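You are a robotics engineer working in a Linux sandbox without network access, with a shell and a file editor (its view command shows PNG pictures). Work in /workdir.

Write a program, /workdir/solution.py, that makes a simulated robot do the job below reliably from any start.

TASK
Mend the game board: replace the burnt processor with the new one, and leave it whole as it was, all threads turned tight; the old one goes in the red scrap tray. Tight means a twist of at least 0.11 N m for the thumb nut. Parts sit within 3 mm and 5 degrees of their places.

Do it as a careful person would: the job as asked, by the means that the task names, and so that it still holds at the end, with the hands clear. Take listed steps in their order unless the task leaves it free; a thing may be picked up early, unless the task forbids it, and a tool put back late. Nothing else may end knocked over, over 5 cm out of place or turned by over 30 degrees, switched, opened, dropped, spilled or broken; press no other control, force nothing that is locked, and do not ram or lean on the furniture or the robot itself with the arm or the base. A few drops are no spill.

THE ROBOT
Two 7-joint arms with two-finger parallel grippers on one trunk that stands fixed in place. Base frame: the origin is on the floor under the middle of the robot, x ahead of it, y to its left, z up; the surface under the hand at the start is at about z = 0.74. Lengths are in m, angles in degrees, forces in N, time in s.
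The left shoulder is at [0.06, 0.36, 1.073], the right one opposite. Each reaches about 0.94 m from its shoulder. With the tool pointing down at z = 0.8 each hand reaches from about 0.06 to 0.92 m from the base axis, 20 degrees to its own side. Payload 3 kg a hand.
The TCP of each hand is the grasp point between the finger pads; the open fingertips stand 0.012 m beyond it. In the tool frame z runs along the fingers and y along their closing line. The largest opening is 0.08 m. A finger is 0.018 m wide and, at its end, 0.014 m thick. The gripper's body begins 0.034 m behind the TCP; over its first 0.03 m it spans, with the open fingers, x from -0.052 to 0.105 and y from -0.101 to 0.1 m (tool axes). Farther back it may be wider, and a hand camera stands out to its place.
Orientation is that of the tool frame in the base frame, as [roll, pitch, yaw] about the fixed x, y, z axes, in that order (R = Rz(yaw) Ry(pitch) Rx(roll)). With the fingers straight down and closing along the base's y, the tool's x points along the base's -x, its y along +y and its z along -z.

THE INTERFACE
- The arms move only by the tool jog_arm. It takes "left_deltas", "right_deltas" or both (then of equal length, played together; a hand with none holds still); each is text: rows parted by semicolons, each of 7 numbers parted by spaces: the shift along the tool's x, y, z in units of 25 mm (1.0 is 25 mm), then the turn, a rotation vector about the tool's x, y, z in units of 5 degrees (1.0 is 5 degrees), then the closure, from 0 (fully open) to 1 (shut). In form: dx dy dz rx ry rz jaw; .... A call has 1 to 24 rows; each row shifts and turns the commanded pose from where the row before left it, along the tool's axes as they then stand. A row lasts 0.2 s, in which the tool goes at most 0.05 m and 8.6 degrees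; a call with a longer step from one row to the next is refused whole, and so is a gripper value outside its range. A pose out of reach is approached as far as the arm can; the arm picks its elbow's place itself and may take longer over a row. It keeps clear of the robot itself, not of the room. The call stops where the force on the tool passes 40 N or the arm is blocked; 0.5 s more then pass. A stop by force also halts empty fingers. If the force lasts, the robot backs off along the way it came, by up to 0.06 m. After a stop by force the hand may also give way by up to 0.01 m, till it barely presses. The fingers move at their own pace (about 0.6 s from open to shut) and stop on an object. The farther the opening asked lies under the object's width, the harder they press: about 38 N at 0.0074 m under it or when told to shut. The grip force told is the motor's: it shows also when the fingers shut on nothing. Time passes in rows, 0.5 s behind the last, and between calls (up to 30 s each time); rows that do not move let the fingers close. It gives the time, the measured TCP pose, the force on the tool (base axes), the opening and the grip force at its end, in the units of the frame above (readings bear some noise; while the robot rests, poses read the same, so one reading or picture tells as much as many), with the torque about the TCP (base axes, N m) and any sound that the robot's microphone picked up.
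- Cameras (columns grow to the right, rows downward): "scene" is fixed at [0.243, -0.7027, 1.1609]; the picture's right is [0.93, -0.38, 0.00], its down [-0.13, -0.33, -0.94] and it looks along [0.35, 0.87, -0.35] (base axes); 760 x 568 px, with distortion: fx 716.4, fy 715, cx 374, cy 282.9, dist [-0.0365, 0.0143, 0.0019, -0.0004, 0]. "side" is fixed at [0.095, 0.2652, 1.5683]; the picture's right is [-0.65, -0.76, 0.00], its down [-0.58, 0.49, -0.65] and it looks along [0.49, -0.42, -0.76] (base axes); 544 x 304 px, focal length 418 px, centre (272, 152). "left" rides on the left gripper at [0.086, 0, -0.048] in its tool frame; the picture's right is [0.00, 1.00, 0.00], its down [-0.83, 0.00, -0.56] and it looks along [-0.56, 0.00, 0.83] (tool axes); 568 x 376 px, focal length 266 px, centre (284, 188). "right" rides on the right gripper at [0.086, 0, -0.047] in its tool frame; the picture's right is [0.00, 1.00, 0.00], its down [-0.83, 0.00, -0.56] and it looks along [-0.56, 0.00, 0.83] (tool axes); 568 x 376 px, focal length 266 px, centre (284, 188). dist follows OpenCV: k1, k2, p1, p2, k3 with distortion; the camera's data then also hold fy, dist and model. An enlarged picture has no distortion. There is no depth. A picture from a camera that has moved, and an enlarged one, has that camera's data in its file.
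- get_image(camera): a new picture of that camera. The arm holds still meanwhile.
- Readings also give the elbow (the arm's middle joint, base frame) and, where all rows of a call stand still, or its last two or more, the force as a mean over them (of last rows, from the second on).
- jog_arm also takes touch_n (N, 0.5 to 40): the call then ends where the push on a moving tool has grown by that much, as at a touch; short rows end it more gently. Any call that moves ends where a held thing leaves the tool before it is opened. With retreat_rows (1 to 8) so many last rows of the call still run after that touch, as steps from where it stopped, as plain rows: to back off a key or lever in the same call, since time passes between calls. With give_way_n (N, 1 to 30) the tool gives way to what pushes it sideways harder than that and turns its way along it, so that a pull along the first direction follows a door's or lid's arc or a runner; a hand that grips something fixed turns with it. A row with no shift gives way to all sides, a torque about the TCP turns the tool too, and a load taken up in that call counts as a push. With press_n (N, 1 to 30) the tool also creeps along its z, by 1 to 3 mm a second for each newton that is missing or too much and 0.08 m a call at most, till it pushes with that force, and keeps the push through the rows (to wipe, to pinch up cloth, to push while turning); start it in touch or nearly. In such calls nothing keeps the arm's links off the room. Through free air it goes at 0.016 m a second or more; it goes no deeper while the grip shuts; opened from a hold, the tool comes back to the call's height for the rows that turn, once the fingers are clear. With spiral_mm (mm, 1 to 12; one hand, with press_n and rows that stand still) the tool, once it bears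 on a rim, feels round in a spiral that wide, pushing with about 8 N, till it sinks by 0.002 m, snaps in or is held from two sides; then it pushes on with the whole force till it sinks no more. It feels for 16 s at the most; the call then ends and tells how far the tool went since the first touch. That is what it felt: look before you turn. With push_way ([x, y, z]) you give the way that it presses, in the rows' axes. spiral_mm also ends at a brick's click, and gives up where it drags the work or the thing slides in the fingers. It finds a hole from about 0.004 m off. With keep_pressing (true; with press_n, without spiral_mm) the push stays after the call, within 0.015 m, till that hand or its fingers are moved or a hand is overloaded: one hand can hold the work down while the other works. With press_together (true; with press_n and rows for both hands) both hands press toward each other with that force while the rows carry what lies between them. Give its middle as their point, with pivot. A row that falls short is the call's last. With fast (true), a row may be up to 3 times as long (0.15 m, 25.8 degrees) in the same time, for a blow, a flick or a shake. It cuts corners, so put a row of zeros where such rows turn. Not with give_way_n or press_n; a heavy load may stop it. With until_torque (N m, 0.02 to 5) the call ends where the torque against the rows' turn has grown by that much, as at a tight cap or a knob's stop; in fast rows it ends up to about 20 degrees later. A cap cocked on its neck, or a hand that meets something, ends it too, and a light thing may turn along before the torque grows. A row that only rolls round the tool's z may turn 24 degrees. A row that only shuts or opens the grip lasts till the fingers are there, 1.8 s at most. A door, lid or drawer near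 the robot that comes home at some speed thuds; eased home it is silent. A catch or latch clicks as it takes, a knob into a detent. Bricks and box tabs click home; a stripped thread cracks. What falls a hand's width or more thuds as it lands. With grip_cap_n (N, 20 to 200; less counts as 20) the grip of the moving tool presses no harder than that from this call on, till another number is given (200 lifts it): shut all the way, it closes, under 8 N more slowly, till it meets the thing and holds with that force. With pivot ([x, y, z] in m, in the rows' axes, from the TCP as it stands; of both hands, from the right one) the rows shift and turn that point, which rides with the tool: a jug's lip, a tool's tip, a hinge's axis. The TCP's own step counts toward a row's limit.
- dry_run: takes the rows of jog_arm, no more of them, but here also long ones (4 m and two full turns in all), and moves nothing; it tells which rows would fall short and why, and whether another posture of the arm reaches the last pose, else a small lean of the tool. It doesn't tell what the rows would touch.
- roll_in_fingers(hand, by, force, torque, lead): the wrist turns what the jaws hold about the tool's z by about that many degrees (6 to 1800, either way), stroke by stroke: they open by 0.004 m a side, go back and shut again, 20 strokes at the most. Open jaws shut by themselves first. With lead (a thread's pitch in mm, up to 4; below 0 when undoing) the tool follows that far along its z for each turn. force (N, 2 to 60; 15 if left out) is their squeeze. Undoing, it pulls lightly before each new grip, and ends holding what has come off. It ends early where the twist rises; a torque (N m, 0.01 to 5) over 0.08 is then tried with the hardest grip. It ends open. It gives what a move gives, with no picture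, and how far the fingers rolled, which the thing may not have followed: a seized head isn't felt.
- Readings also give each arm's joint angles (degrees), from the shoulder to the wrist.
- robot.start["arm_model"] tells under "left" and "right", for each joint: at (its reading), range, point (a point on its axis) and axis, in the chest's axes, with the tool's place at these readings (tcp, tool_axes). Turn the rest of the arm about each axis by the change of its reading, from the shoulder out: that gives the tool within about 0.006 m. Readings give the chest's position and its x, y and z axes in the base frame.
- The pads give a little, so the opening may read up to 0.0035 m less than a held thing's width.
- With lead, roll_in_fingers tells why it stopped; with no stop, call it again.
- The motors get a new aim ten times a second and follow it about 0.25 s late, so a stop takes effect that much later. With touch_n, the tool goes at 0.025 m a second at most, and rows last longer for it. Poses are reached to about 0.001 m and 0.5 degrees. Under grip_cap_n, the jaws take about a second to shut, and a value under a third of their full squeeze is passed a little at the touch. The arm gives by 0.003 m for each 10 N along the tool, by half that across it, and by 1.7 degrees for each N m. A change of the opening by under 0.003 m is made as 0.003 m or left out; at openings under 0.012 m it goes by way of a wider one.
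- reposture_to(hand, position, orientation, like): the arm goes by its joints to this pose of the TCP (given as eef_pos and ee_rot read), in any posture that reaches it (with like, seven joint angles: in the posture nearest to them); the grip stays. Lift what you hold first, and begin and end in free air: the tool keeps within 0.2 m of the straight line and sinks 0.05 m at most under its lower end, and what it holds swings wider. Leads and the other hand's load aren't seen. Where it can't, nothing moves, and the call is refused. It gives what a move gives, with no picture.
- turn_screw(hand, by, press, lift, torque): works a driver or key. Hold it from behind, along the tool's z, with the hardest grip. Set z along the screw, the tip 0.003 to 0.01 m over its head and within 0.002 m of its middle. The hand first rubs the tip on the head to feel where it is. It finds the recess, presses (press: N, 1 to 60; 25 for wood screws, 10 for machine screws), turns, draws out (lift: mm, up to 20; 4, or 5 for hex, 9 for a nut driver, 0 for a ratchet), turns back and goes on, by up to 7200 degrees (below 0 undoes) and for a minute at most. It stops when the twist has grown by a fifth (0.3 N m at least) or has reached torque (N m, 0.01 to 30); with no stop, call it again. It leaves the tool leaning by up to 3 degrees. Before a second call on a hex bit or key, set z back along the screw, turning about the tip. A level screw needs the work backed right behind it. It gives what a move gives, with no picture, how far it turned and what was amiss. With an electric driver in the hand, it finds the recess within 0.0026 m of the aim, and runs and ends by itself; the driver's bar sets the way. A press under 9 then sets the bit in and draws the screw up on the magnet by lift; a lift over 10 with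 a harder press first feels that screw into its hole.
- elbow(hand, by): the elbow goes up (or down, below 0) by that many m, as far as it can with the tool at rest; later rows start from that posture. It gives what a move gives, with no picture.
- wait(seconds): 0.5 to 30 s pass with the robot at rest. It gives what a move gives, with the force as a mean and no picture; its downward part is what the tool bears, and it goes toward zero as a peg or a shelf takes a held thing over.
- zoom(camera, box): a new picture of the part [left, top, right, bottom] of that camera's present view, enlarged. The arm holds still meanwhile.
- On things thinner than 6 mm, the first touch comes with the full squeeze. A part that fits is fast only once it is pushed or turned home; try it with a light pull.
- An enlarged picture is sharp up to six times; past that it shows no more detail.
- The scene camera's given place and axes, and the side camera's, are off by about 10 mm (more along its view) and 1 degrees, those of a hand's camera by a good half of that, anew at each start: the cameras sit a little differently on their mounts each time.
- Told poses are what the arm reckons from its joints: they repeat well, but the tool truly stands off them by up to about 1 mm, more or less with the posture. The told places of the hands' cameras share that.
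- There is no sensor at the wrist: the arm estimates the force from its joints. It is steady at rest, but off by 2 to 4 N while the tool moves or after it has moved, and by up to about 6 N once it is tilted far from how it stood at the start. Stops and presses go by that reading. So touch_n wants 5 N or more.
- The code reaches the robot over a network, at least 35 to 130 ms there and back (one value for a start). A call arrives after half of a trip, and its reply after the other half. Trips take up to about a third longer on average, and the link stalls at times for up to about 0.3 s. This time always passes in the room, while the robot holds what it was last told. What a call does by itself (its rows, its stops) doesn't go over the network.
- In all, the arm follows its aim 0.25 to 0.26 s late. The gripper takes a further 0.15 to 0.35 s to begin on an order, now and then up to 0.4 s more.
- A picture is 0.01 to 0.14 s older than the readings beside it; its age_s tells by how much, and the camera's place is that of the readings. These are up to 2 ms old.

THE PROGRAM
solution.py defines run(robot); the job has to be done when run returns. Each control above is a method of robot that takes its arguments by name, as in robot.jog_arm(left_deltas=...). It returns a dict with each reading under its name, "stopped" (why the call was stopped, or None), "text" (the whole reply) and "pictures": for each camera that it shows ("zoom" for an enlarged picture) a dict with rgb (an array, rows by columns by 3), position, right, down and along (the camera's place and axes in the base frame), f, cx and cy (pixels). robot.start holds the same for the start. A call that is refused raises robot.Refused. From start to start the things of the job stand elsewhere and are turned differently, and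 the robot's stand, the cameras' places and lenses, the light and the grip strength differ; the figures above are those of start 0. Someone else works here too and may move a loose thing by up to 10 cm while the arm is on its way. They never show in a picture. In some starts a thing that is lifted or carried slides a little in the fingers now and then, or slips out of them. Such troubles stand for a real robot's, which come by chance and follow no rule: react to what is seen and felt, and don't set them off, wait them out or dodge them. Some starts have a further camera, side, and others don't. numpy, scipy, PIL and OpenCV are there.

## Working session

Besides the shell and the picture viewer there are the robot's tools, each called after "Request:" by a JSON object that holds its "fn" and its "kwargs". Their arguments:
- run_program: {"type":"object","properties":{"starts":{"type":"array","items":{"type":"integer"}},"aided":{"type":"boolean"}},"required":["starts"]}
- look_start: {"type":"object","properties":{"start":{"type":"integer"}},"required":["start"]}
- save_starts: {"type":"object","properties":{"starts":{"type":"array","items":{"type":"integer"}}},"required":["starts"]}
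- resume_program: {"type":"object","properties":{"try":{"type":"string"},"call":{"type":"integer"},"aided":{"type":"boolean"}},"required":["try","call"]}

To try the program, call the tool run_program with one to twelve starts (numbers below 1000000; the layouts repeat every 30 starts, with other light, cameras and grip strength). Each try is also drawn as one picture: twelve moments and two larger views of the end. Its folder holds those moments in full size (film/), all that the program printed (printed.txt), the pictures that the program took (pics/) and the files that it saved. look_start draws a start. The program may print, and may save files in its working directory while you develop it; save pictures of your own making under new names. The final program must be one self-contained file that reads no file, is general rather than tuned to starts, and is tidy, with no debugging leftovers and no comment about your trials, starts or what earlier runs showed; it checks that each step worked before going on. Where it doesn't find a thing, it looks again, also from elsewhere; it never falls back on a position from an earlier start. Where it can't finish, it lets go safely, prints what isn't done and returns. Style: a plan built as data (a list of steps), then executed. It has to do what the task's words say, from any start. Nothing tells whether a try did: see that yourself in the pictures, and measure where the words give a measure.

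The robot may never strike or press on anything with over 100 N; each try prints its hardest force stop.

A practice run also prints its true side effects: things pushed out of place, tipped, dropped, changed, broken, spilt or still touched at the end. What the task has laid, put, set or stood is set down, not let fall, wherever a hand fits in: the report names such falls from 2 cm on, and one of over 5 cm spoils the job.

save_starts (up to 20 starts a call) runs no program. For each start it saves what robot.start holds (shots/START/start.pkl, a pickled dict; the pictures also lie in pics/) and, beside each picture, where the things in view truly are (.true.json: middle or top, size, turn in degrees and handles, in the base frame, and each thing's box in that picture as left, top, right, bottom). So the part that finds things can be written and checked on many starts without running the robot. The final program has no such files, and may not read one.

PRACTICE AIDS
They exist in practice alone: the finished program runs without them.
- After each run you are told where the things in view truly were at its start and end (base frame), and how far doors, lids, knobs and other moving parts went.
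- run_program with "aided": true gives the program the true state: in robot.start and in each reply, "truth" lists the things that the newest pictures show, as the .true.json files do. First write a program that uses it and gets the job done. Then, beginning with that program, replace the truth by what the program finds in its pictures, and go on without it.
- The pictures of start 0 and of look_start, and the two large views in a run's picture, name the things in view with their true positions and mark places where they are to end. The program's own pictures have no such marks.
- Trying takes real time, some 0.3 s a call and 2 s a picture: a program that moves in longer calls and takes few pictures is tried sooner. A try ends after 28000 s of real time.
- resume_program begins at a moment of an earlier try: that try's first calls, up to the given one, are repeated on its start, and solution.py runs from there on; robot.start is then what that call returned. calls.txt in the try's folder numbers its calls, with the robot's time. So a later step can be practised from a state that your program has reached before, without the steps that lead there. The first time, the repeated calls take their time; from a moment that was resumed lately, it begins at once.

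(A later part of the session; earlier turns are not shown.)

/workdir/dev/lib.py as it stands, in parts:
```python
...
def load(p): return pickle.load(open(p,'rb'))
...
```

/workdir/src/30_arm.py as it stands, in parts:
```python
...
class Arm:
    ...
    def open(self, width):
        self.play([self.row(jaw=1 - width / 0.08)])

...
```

```bash
cd /workdir
ls start0/pics pics | head -40; ls runs/037_start118/pics | wc -l; ls dev | tr '\n' ' '; python3 - <<'EOF'
import json,glob
f=sorted(glob.glob('/workdir/shots/*/pics/*.true.json'))[0]
for f in sorted(glob.glob('/workdir/shots/0/pics/*.true.json'))[:4]:
    t=json.load(open(f)); t=t['things'] if isinstance(t,dict) else t
    for x in t:
        if 'processor' in x['name'] or 'game board'==x['name'] or 'sink' in x['name']: print(f[-20:],x)
EOF
```

```text
pics:
a.png
b.png
r_leaf.png
r_leaf00.png
r_leaf01.png
r_leaf10.png
r_leaf11.png
r_leaf20.png
r_leaf21.png
r_leaf30.png
r_leaf31.png
sheet0.png
sheet1.png

start0/pics:
000_left.json
000_left.png
000_right.json
000_right.png
000_scene.json
000_scene.png
000_side.json
000_side.png
258
base.py e1.py e2.py e3.py e4.py e5.py e6.py e7.py e8.py e9.py eps.py ev.sh final_029.py g38.pkl geo.py inject.py inject2.py inject3.py inject4.py insp.pkl insp.py lg.sh lib.py m0.py poses.pkl probe1.py probe_tight.py sheet.py spy.py src_015 src_018 src_020 src_023 src_025 src_027b src_029 src_033 t1.py t10.py t11.py t12.py t13.py t14.py t15.py t16.py t17.py t18.py t19.py t2.py t20.py t21.py t22.py t23.py t24.py t25.py t26.py t27.py t28.py t29.py t3.py t30.py t31.py t32.py t33.py t34.py t35.py t36.py t37.py t38.py t4.py t40.py t41.py t42.py t43.py t44.py t45.py t46.py t47.py t48.py t49.py t5.py t50.py t51.py t52.py t53.py t54.py t55.py t56.py t57.py t58.py t59.py t6.py t60.py t61.py t7.py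 t70.py t71.py t72.py t8.py t9.py x1.py x2.py x3.py x4.py x5.py x_rep.py x_tight.py x_tight2.py x_tight3.py x_tight4.py x_tight5.py s/000_left.true.json {'name': 'game board', 'centre': [0.487, -0.017, 0.776], 'size': [0.23, 0.15, 0.073], 'yaw': -90.0, 'tilt': 0, 'foot_top_z': [0.74, 0.813], 'box': [0, 0, 204, 65]}
s/000_left.true.json {'name': 'heat sink', 'centre': [0.487, 0.003, 0.775], 'size': [0.05, 0.05, 0.02], 'yaw': -90.0, 'tilt': 0, 'foot_top_z': [0.765, 0.785], 'box': [48, 0, 107, 5]}
s/000_left.true.json {'name': 'new processor', 'centre': [0.6, -0.254, 0.756], 'size': [0.03, 0.03, 0.008], 'yaw': -66.0, 'tilt': 0, 'foot_top_z': [0.752, 0.76]}
s/000_left.true.json {'name': 'burnt processor', 'centre': [0.487, 0.003, 0.761], 'size': [0.03, 0.03, 0.008], 'yaw': -90.0, 'tilt': 0, 'foot_top_z': [0.757, 0.765]}
/000_right.true.json {'name': 'game board', 'centre': [0.487, -0.017, 0.776], 'size': [0.23, 0.15, 0.073], 'yaw': -90.0, 'tilt': 0, 'foot_top_z': [0.74, 0.813], 'box': [358, 0, 568, 68]}
/000_right.true.json {'name': 'heat sink', 'centre': [0.487, 0.003, 0.775], 'size': [0.05, 0.05, 0.02], 'yaw': -90.0, 'tilt': 0, 'foot_top_z': [0.765, 0.785], 'box': [483, 0, 502, 15]}
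/000_right.true.json {'name': 'new processor', 'centre': [0.6, -0.254, 0.756], 'size': [0.03, 0.03, 0.008], 'yaw': -66.0, 'tilt': 0, 'foot_top_z': [0.752, 0.76], 'box': [238, 85, 270, 118]}
/000_right.true.json {'name': 'burnt processor', 'centre': [0.487, 0.003, 0.761], 'size': [0.03, 0.03, 0.008], 'yaw': -90.0, 'tilt': 0, 'foot_top_z': [0.757, 0.765]}
/000_scene.true.json {'name': 'game board', 'centre': [0.487, -0.017, 0.776], 'size': [0.23, 0.15, 0.073], 'yaw': -90.0, 'tilt': 0, 'foot_top_z': [0.74, 0.813], 'box': [249, 333, 442, 463]}
/000_scene.true.json {'name': 'heat sink', 'centre': [0.487, 0.003, 0.775], 'size': [0.05, 0.05, 0.02], 'yaw': -90.0, 'tilt': 0, 'foot_top_z': [0.765, 0.785], 'box': [304, 352, 359, 383]}
/000_scene.true.json {'name': 'new processor', 'centre': [0.6, -0.254, 0.756], 'size': [0.03, 0.03, 0.008], 'yaw': -66.0, 'tilt': 0, 'foot_top_z': [0.752, 0.76], 'box': [517, 467, 563, 498]}
/000_scene.true.json {'name': 'burnt processor', 'centre': [0.487, 0.003, 0.761], 'size': [0.03, 0.03, 0.008], 'yaw': -90.0, 'tilt': 0, 'foot_top_z': [0.757, 0.765], 'box': [327, 378, 345, 383]}
s/000_side.true.json {'name': 'game board', 'centre': [0.487, -0.017, 0.776], 'size': [0.23, 0.15, 0.073], 'yaw': -90.0, 'tilt': 0, 'foot_top_z': [0.74, 0.813], 'box': [192, 174, 310, 275]}
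s/000_side.true.json {'name': 'heat sink', 'centre': [0.487, 0.003, 0.775], 'size': [0.05, 0.05, 0.02], 'yaw': -90.0, 'tilt': 0, 'foot_top_z': [0.765, 0.785], 'box': [224, 211, 257, 240]}
s/000_side.true.json {'name': 'new processor', 'centre': [0.6, -0.254, 0.756], 'size': [0.03, 0.03, 0.008], 'yaw': -66.0, 'tilt': 0, 'foot_top_z': [0.752, 0.76], 'box': [286, 135, 301, 148]}
s/000_side.true.json {'name': 'burnt processor', 'centre': [0.487, 0.003, 0.761], 'size': [0.03, 0.03, 0.008], 'yaw': -90.0, 'tilt': 0, 'foot_top_z': [0.757, 0.765]}
```

View /workdir/runs/037_start118/film.png

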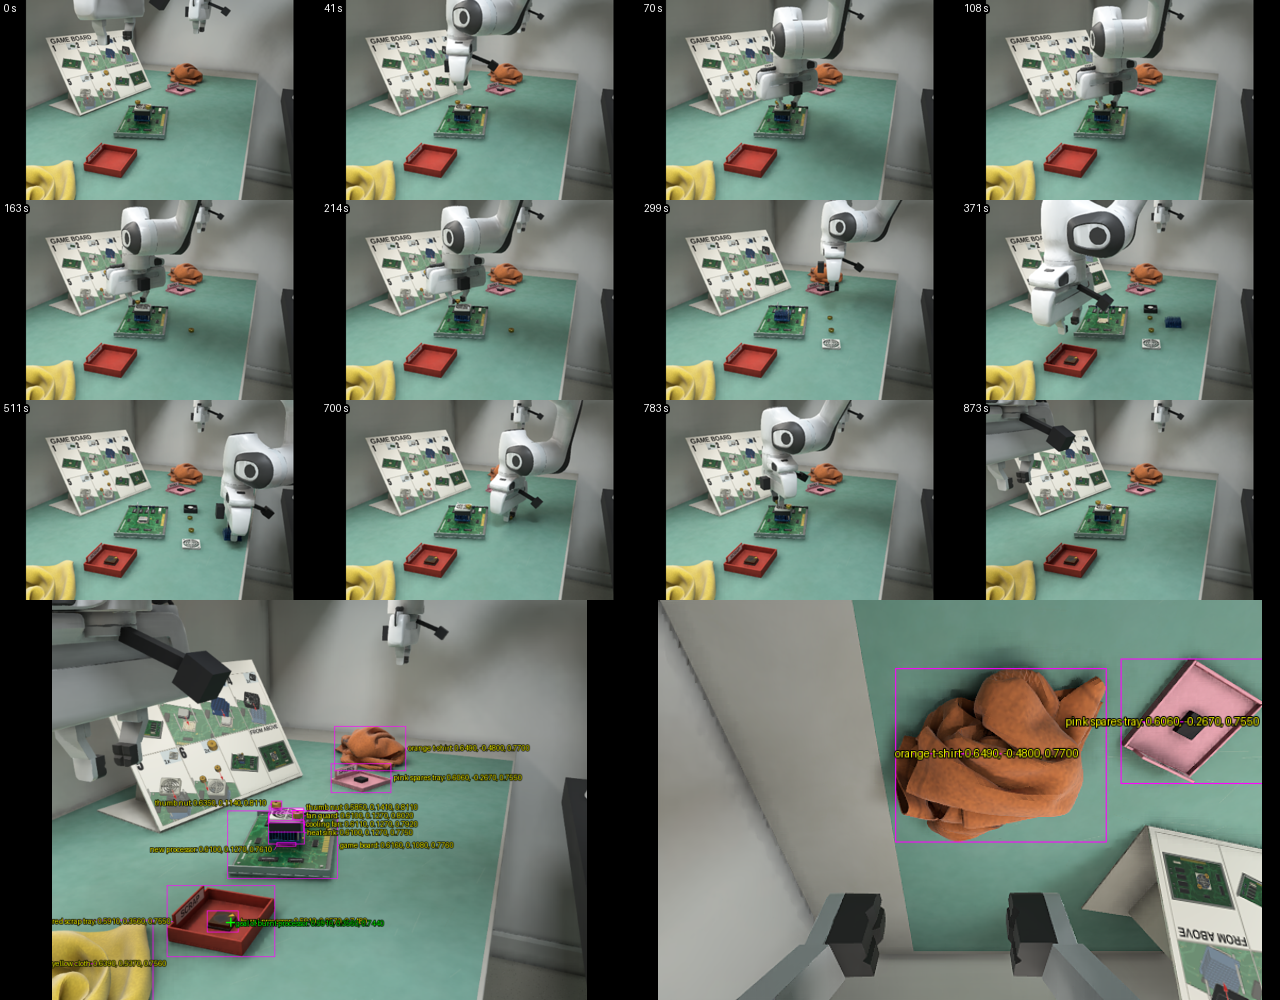

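```bash
cd /workdir; ls; wc -l src/*; cat src/50_plan.py
```

```text
__pycache__
build.sh
dev
pics
runs
shots
solution.py
src
start0
summ.py
   96 src/00_head.py
  191 src/10_shapes.py
  304 src/20_vision.py
   53 src/25_boxes.py
  250 src/30_arm.py
  117 src/35_parts.py
  317 src/40_bench.py
  350 src/45_job.py
   62 src/50_plan.py
 1740 total


# --------------------------------------------------------------------------
# The plan
# --------------------------------------------------------------------------

PLAN = [
    ("find the board", Job.find_board),
    ("find room on the mat", Job.map_mat),
    ("take off the first nut", Job.bring, "first nut", "mat"),
    ("take off the second nut", Job.bring, "second nut", "mat"),
    ("take off the fan guard", Job.bring, "fan guard", "mat"),
    ("take off the fan", Job.bring, "fan", "mat"),
    ("take off the heat sink", Job.bring, "heat sink", "mat"),
    ("put the burnt processor in the scrap tray", Job.bring, "burnt processor", "scrap"),
    ("put in the new processor", Job.bring, "new processor", "seat"),
    ("put on the heat sink", Job.bring, "heat sink", "seat"),
    ("put on the fan", Job.bring, "fan", "seat"),
    ("put on the fan guard", Job.bring, "fan guard", "seat"),
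    ("run the first nut down loosely, which keeps the cooler level", Job.run_down, "first nut", 1.0 * MM),
    ("screw the second nut tight", Job.tighten, "second nut"),
    ("screw the first nut tight", Job.tighten, "first nut"),
    ("make sure that the second nut is still tight", Job.tighten, "second nut"),
    ("take the hands away", Job.withdraw),
]
ATTEMPTS = 10
PATIENCE = 1200     # seconds after which a step is not begun again


def attempt(job, action, *arguments):
    """Run one action.  Tells whether it worked."""
    try:
        action(job, *arguments)
        return True
    except Exception as trouble:
        print("  trouble:", trouble)
        return False


def carry_out(job, action, *arguments):
    """Try a step until it works, going back to a safe state after each failure."""
    began = job.time
    for arm in job.arms:
        arm.setbacks = 0
    for _ in range(ATTEMPTS):
        if attempt(job, action, *arguments):
            return True
        if job.active:
            job.active.setbacks += 1
        if not any(attempt(job, Job.recover) for _ in range(3)) or job.time > began + PATIENCE:
            break
    return False


def run(robot):
    job = Job(robot)
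    for number, (_, action, *arguments) in enumerate(PLAN):
        if not carry_out(job, action, *arguments):
            attempt(job, Job.withdraw)
            print("Not done:", "; ".join(step[0] for step in PLAN[number:]))
            return
    print("The board is mended.")
```

```bash
cd /workdir; cat src/45_job.py
```

```text
# --------------------------------------------------------------------------
# The job
# --------------------------------------------------------------------------

STROKE = 11 * ROLL_ROW
TIGHT_NM = 0.15
FIRM_N = 36                 # grip for the last stroke on a nut
SLIDES = ((0, 0), (-3, 0), (3, 0), (0, -3), (-3, -3), (3, -3), (0, -6))     # of a part in the fingers, in mm
MEETING = np.array([0.45, 0.0, 0.98])   # where one hand passes a part to the other


class Job(Bench):
    def bring(self, name, place):
        """Get a part to its seat, the mat or the scrap tray, and see that it is there."""
        part = self.parts[name]
        if part.place == "spares" and part.pose is None:
            part.pose = self.tray("spares")
        for _ in range(8):
            arm = self.ready(self.arm_to_bring(part, place))
            self.locate(arm, part)
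            if part.place == place:
                return part.tried.clear()
            if part.shape is NUT and part.place == "seat":
                self.unscrew(arm, part)
            else:
                self.pick(arm, part, place)
            if not self.suits(arm, part, part.hold, place):
                upside_down = part.shape is not NUT and tilt_of(part.hold) > 177
                self.park(self.turn_over(arm, part) if upside_down else arm, part)
                continue
            part.tried.clear()
            if place == "scrap":
                return self.throw_out(arm, part)
            self.mount(arm, part)
        raise Trouble("the %s doesn't get there" % name)

    def goal(self, part, place):
        return self.tray("scrap") if place == "scrap" else self.board @ part.seat

    def arm_to_bring(self, part, place):
        start = self.board @ part.seat if part.place == "seat" else part.pose
        arm = self.arm_for(start) if place == "mat" else self.arm_for(start, self.goal(part, place))
        if part.place == place and self.active.strain(start) < REACH:
            return self.active
        return arm if arm.strain(start) < REACH else self.arm_for(start)

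    def suits(self, arm, part, hold, place):
        """Whether this arm can bring the part there with this hold, without laying it down in between."""
        goal = self.goal(part, place)
        if place == "mat" or arm.strain(goal) > REACH and arm is not self.arm_for(goal):
            return False
        return place == "scrap" or (part.held_plainly(hold)
                                    and (part.shape is NUT or arm.can_face(goal @ np.linalg.inv(hold))))

    # ---- taking

    def choose(self, arm, part, options):
        """The best of the (cost, hand pose, opening) options, with the room round the hand counted in."""
        standing = np.concatenate([self.standing(part), BENCH_BOX, self.leaflet_foot(options[0][1]) @ LEAFLET_BOX])
        queue = [(option[0], False, number) for number, option in enumerate(options)]
        heapq.heapify(queue)
        while queue:
            cost, counted, number = heapq.heappop(queue)
            _, hand, opening = options[number]
            if counted and arm.reaches(hand):
                return hand, opening
            if not counted:
                way = [hand, hand @ pose_at(z=0.015), hand @ pose_at(z=0.03), raised(hand, 0.015), raised(hand, 0.04)]
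                moving = np.concatenate([pose @ hand_boxes(part.width, opening) for pose in way])
                heapq.heappush(queue, (cost + crowding(moving, standing), True, number))
        raise Trouble("the hand can't get at the %s" % part.name)

    def plan_grasp(self, arm, part, place):
        if part.place == "seat":
            grasp = at_height(part.pose, TABLE_Z + part.seat[2, 3] + part.grip + part.nudge)
            return grasp if arm.can_face(grasp) else grasp @ pose_at(yaw=180), part.opening
        options = []
        for cost, hand, opening in part.grasps():
            hold = between(hand, part.pose)
            cost += tilt_of(hand) / 60 + abs(arm.wrist_for(hand) - 20) / 1000
            cost += 0 if self.suits(arm, part, hold, place) else 1 + part.effort(hold)
            cost += sum(3 * math.exp(-np.linalg.norm(twist_of(between(hand, tried)) / slack(6, 6, 30, 30)))
                        for tried in part.tried)
            options.append((cost, hand, opening))
        return self.choose(arm, part, options)

    def pick(self, arm, part, place):
        """Grip a part that is free, and lift it clear."""
        if arm.strain(part.pose) > REACH + 0.02 and arm is not self.arm_for(part.pose):
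            raise Trouble("the %s is out of this arm's reach" % part.name)
        grasp, opening = self.plan_grasp(arm, part, place)
        part.tried.append(grasp)
        way, near = grasp[:3, 2], grasp @ pose_at(z=0.03)
        arm.jaw = 1 - opening / 0.08
        arm.travel(arm.over(near))
        depth = way @ grasp[:3, 3]
        if tilt_of(grasp) < 1 or not arm.feel((near[2, 3], 5 * MM)):
            arm.feel((depth + 4 * MM, 5 * MM), (depth, 2 * MM), way=way)
        if way @ arm.pose[:3, 3] > depth + 2.5 * MM:
            raise Trouble("the hand can't get down to the %s" % part.name)
        arm.settle(grasp)
        arm.shut()
        if not arm.holds(part):
            part.nudge = np.clip(part.nudge + math.copysign(0.7 * MM, arm.width - part.width), -1.5 * MM, 1.5 * MM)
            raise Trouble("the grip missed the %s" % part.name)
        self.lift(arm, part, pose_at(*between(arm.pose, grasp)[:3, 3] * (1, 0, 1)) @ between(grasp, part.pose))

    def lift(self, arm, part, hold):
        start, came_from = arm.pose[2, 3], part.place
        arm.take_load(part, hold)
        if came_from not in FLOORS and arm.feel((start + 6 * MM, 2 * MM), (arm.over(arm.aim)[2, 3], 5 * MM), touch=9):
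            arm.feel((start, 2 * MM))
            on_stud = part.shape is NUT and apart(arm.pose @ hold, self.board @ part.seat) < 3 * MM
            arm.unload("seat" if on_stud else "loose")
            raise Trouble("the %s doesn't come free" % part.name)
        arm.rise()

    def turn_over(self, giver, part):
        """Pass a part that is held upside down to the other hand, which takes it from the other side."""
        taker = next(arm for arm in self.arms if arm is not giver)
        self.active, taker.jaw = None, 1 - (part.opening + 6 * MM) / 0.08
        facing = {}
        for arm, yaw in ((giver, -90 * giver.sign), (taker, 0)):
            arm.travel(pose_at(*MEETING + (0, 0.2 * arm.sign, 0), yaw))
            facing[arm] = pose_of(MEETING, (-math.pi / 2 * arm.sign, 0, 0)) @ pose_at(yaw=yaw)
        giver.move(facing[giver] @ pose_at(z=0.03))
        grasp = facing[taker].copy()
        grasp[:3, 3] = part.shape.middle(giver.pose @ part.hold) + grasp[:3, 2] * (part.grip - part.shape.height / 2)
        taker.move(grasp @ pose_at(z=0.06))
        depth = grasp[:3, 2] @ grasp[:3, 3]
        if taker.feel((depth, 4 * MM), way=grasp[:3, 2]):
            raise Trouble("the hands can't meet round the %s" % part.name)
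        taker.settle(grasp)
        taker.shut()
        if not taker.holds(part):
            raise Trouble("the grip missed the %s" % part.name)
        giver.unload("loose")
        taker.take_load(part, pose_at(0, 0, -part.grip, 90 * round(yaw_of(between(taker.pose, part.pose)) / 90)))
        giver.open(part.opening + 6 * MM)
        return self.use(taker)

    # ---- putting

    def release(self, arm, part, place):
        arm.unload(place)
        arm.open(part.opening)
        arm.rise()

    def set_down(self, arm, part, spot, place, lean=0.0):
        """Lower the part in the hand until it stands on the spot, and let go."""
        options = []
        for turn in range(-180, 180, 30):
            hand = spot @ pose_at(yaw=turn - yaw_of(part.hold)) @ pitched(lean)
            options.append((abs(turn) / 180, at_height(hand, FLOORS[place] + arm.hang(hand)), part.opening))
        hand, _ = self.choose(arm, part, options)
        arm.travel(raised(hand, 0.02))
        arm.feel((hand[2, 3] + 8 * MM, 4 * MM), (hand[2, 3], 2 * MM))
        self.release(arm, part, place if tilt_of(arm.pose @ part.hold) < 8 else "loose")

    def park(self, arm, part):
        lean, _ = part.way_down(part.hold)
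        lean = lean if abs(lean) > 3 else 0.0
        self.set_down(arm, part, self.free_spot(part, 0.12 if abs(lean) > 10 else 0.07), "mat", lean)

    def see_scrap_tray(self, arm):
        for _ in range(3):
            tray = self.trays["scrap"]
            arm.travel(arm.within_reach(pose_at(*tray[:2, 3], CLEAR_Z + 0.02)))
            if not self.spot_tray(arm.look(), "scrap", tray[:2, 3], 0.13):
                del self.trays["scrap"]
                break
            if apart(tray, self.trays["scrap"]) < 10 * MM:
                return self.trays["scrap"]
        raise Trouble("the scrap tray isn't where it was seen")

    def throw_out(self, arm, part):
        self.set_down(arm, part, self.see_scrap_tray(arm), "scrap")
        self.locate(arm, part)
        part.place = "loose"
        x, y, z = apply(np.linalg.inv(self.see_scrap_tray(arm)), part.shape.middle(part.pose))
        if max(abs(x), abs(y)) > 0.04 or z > 0.025:
            raise Trouble("the %s isn't in the scrap tray" % part.name)
        part.place = "scrap"

    def check_hold(self, arm, view, part):
        """Measure how the part sits in the fingers."""
        expected = arm.pose @ part.hold
        close = arm.zoom(view, apply(expected, part.shape.points))
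        pose, share = fit(part.shape, expected, [close], slack(0.6, 0.4, 0.4, 1), (1.2, 0.8, 0.5, 0.4))
        if share < 0.78:
            slides = [arm.pose @ pose_at(x * MM, 0, z * MM) @ part.hold for x, z in SLIDES]
            slid, better = max((fit(part.shape, slide, [close], slack(4, 4, 8, 2), (4, 3, 2, 1.4, 1, 0.7, 0.5, 0.4))
                                for slide in slides), key=lambda found: found[1])
            if better > max(0.6, share + 0.15):
                pose, share = slid, better
        hold = between(arm.pose, pose)
        if share < 0.45 or tilt_of(hold) > 3 or part.shape is NUT and math.hypot(*hold[:2, 3]) > 1.7 * MM:
            raise Trouble("the %s has shifted in the fingers" % part.name)
        part.hold = pose_at(*hold[:3, 3], 0 if part.shape is NUT else yaw_of(hold))

    def line_up(self, arm, part):
        """Bring the part in the hand just over its place.  Returns the hand's pose for it seated."""
        for attempt in range(5):
            before = self.board @ part.seat
            hover = at_height(before, STUD_TOP + 5 * MM) @ np.linalg.inv(part.hold)
            if part.shape is NUT:
                hover = arm.with_wrist(hover, 30)
            if apart(arm.pose, hover) < 0.01:
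                arm.move(hover, arm.swing(hover))
            else:
                arm.travel(hover)
            view = arm.look()
            if not self.track_board(view, self.board[:2, 3], 0.13) and attempt < 2:
                self.see_board(arm)
            elif apart(before, self.board @ part.seat) < 4 * MM:
                self.check_hold(arm, view, part)
                seat = self.board @ part.seat
                if part.shape is NUT:
                    seat = pose_at(*seat[:3, 3], yaw_of(arm.aim))
                return seat @ np.linalg.inv(part.hold)
        raise Trouble("the board can't be made out")

    def insert(self, arm, part, entry, depth):
        """Lower the part onto its place, which begins entry above the seat, until it is depth above it."""
        for attempt in range(3):
            goal = self.line_up(arm, part)
            seated = goal[2, 3]
            arm.settle(raised(goal, entry + 2.5 * MM))
            arm.feel((seated + max(depth, entry - 4 * MM), 1.2 * MM), (seated + depth + 3 * MM, 4 * MM),
                     (seated + depth - 1.5 * MM, 1.5 * MM))
            if arm.pose[2, 3] > seated + depth + 1.5 * MM and attempt:
                arm.play([arm.row()] * 3, press_n=8, spiral_mm=3)
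            if arm.pose[2, 3] < seated + depth + 1.5 * MM:
                return
            arm.feel((STUD_TOP + 5 * MM - part.hold[2, 3], 3 * MM), touch=12)
        raise Trouble("the %s doesn't go into its place" % part.name)

    def mount(self, arm, part):
        entry = 4.5 * MM if part.shape is PROCESSOR else STUD_TOP - TABLE_Z - part.seat[2, 3]
        self.insert(arm, part, entry, THREAD if part.shape is NUT else 0.0)
        if part.shape is not NUT:
            return self.release(arm, part, "seat")
        arm.unload("seat")
        room = arm.wrist_for(arm.aim) - WRIST[0] if arm.sign > 0 else WRIST[1] - arm.wrist_for(arm.aim)
        self.stroke(arm, part, -min(room, STROKE), back=0)

    # ---- threads

    def rise_of(self, nut):
        """How far a nut stood above its seat when it was last seen on its stud."""
        if nut.place != "seat":
            raise Trouble("the %s isn't on its thread" % nut.name)
        return between(self.board @ nut.seat, nut.pose)[2, 3]

    def straddle(self, arm, nut, rise, way):
        """Put the open fingers round a nut, the wrist wound up for strokes that way (1 undoes)."""
        place = raised(self.board @ nut.seat, nut.grip + max(0.0, rise))
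        place = arm.with_wrist(place, 72 if way * arm.sign < 0 else 72 - STROKE)
        arm.jaw = 1 - nut.opening / 0.08
        arm.travel(raised(place, 0.02))
        if arm.feel((place[2, 3], 4 * MM)) and arm.pose[2, 3] > place[2, 3] + 2 * MM:
            raise Trouble("the hand can't get down to the %s" % nut.name)
        arm.settle(place)

    def stroke(self, arm, nut, degrees, back=None, grip=GRIP_N):
        """Grip, turn, let go and turn back."""
        wide = 1 - nut.opening / 0.08
        rows = [arm.row(jaw=1.0), *arm.roll_rows(degrees, jaw=1.0), arm.row(jaw=wide)]
        if arm.play(rows + arm.roll_rows(-degrees if back is None else back, jaw=wide), grip_cap_n=grip):
            raise Trouble("the hand was stopped while turning the %s" % nut.name)

    def unscrew(self, arm, nut):
        """Turn the nut off its stud and lift it clear."""
        for _ in range(5):
            rise = self.rise_of(nut)
            strokes = min(4, round((THREAD - 0.4 * MM - rise) / PITCH * 360 / STROKE))
            self.straddle(arm, nut, rise, 1)
            if strokes < 2:
                break
            for _ in range(strokes):
                self.stroke(arm, nut, STROKE)
            self.locate(arm, nut)
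        else:
            raise Trouble("the %s doesn't turn" % nut.name)
        reply = self.robot.roll_in_fingers(hand=arm.side, by=-900, lead=-PITCH / MM, force=20)
        arm.read(reply)
        arm.aim, arm.jaw, nut.place = arm.pose, 1 - nut.opening / 0.08, "loose"
        if "come off" not in reply["text"]:
            raise Trouble("the %s doesn't come off" % nut.name)
        arm.shut()
        self.lift(arm, nut, pose_at(z=-nut.grip))

    def run_down(self, name, gap):
        """Set a nut on its stud and turn it down to about that gap above its seat."""
        nut, before = self.parts[name], math.inf
        self.bring(name, "seat")
        arm, rise = self.active, self.rise_of(nut)
        while gap + 0.5 * MM < rise < before - 0.3 * MM:
            self.straddle(arm, nut, rise - MM, -1)
            for _ in range(min(4, math.ceil((rise - gap) / PITCH * 360 / STROKE))):
                self.stroke(arm, nut, -STROKE)
            self.locate(arm, nut)
            before, rise = rise, self.rise_of(nut)
        if rise > 2 * MM:
            nut.place = "loose"
            raise Trouble("the %s doesn't go down its thread" % name)

    def tighten(self, name):
        """Get a nut onto its seat and turn it tight.

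        A stop by torque lets the wrist spring back with the nut, so the last stroke is one in which the fingers slip.
        """
        self.run_down(name, 0.0)
        arm, nut = self.active, self.parts[name]
        self.straddle(arm, nut, self.rise_of(nut) - MM, -1)
        self.twist_home(arm, nut)
        self.stroke(arm, nut, -STROKE, back=0, grip=FIRM_N)

    def twist_home(self, arm, nut):
        """Turn the nut slowly until it has twice in a row resisted with more than the twist needed."""
        start, resisted = arm.aim, 0
        for _ in range(7):
            arm.shut()
            stopped = arm.play(arm.roll_rows(-160, 8), until_torque=TIGHT_NM)
            resisted = resisted + 1 if stopped and "torque" in stopped else 0
            arm.open(nut.opening)
            arm.move(start, arm.swing(start))
            if resisted == 2:
                return
        raise Trouble("the %s doesn't come tight" % nut.name)

    # ---- leaving off

    def withdraw(self):
        for arm in self.arms:
            if arm.load:
                arm.feel((TABLE_Z, 4 * MM))
                self.release(arm, arm.load, "loose")
            arm.travel(arm.home)

    def recover(self):
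        """Get to a safe state: the hands up, and nothing in them."""
        for arm in sorted(self.arms, key=lambda arm: arm.load is not None):
            if arm.load is None and arm.jaw == 1:
                arm.open(min(0.08, arm.width + 0.012))
            arm.feel((arm.over(arm.pose)[2, 3], 4 * MM), touch=15)
            if arm.load:
                self.park(self.use(arm), arm.load)
```

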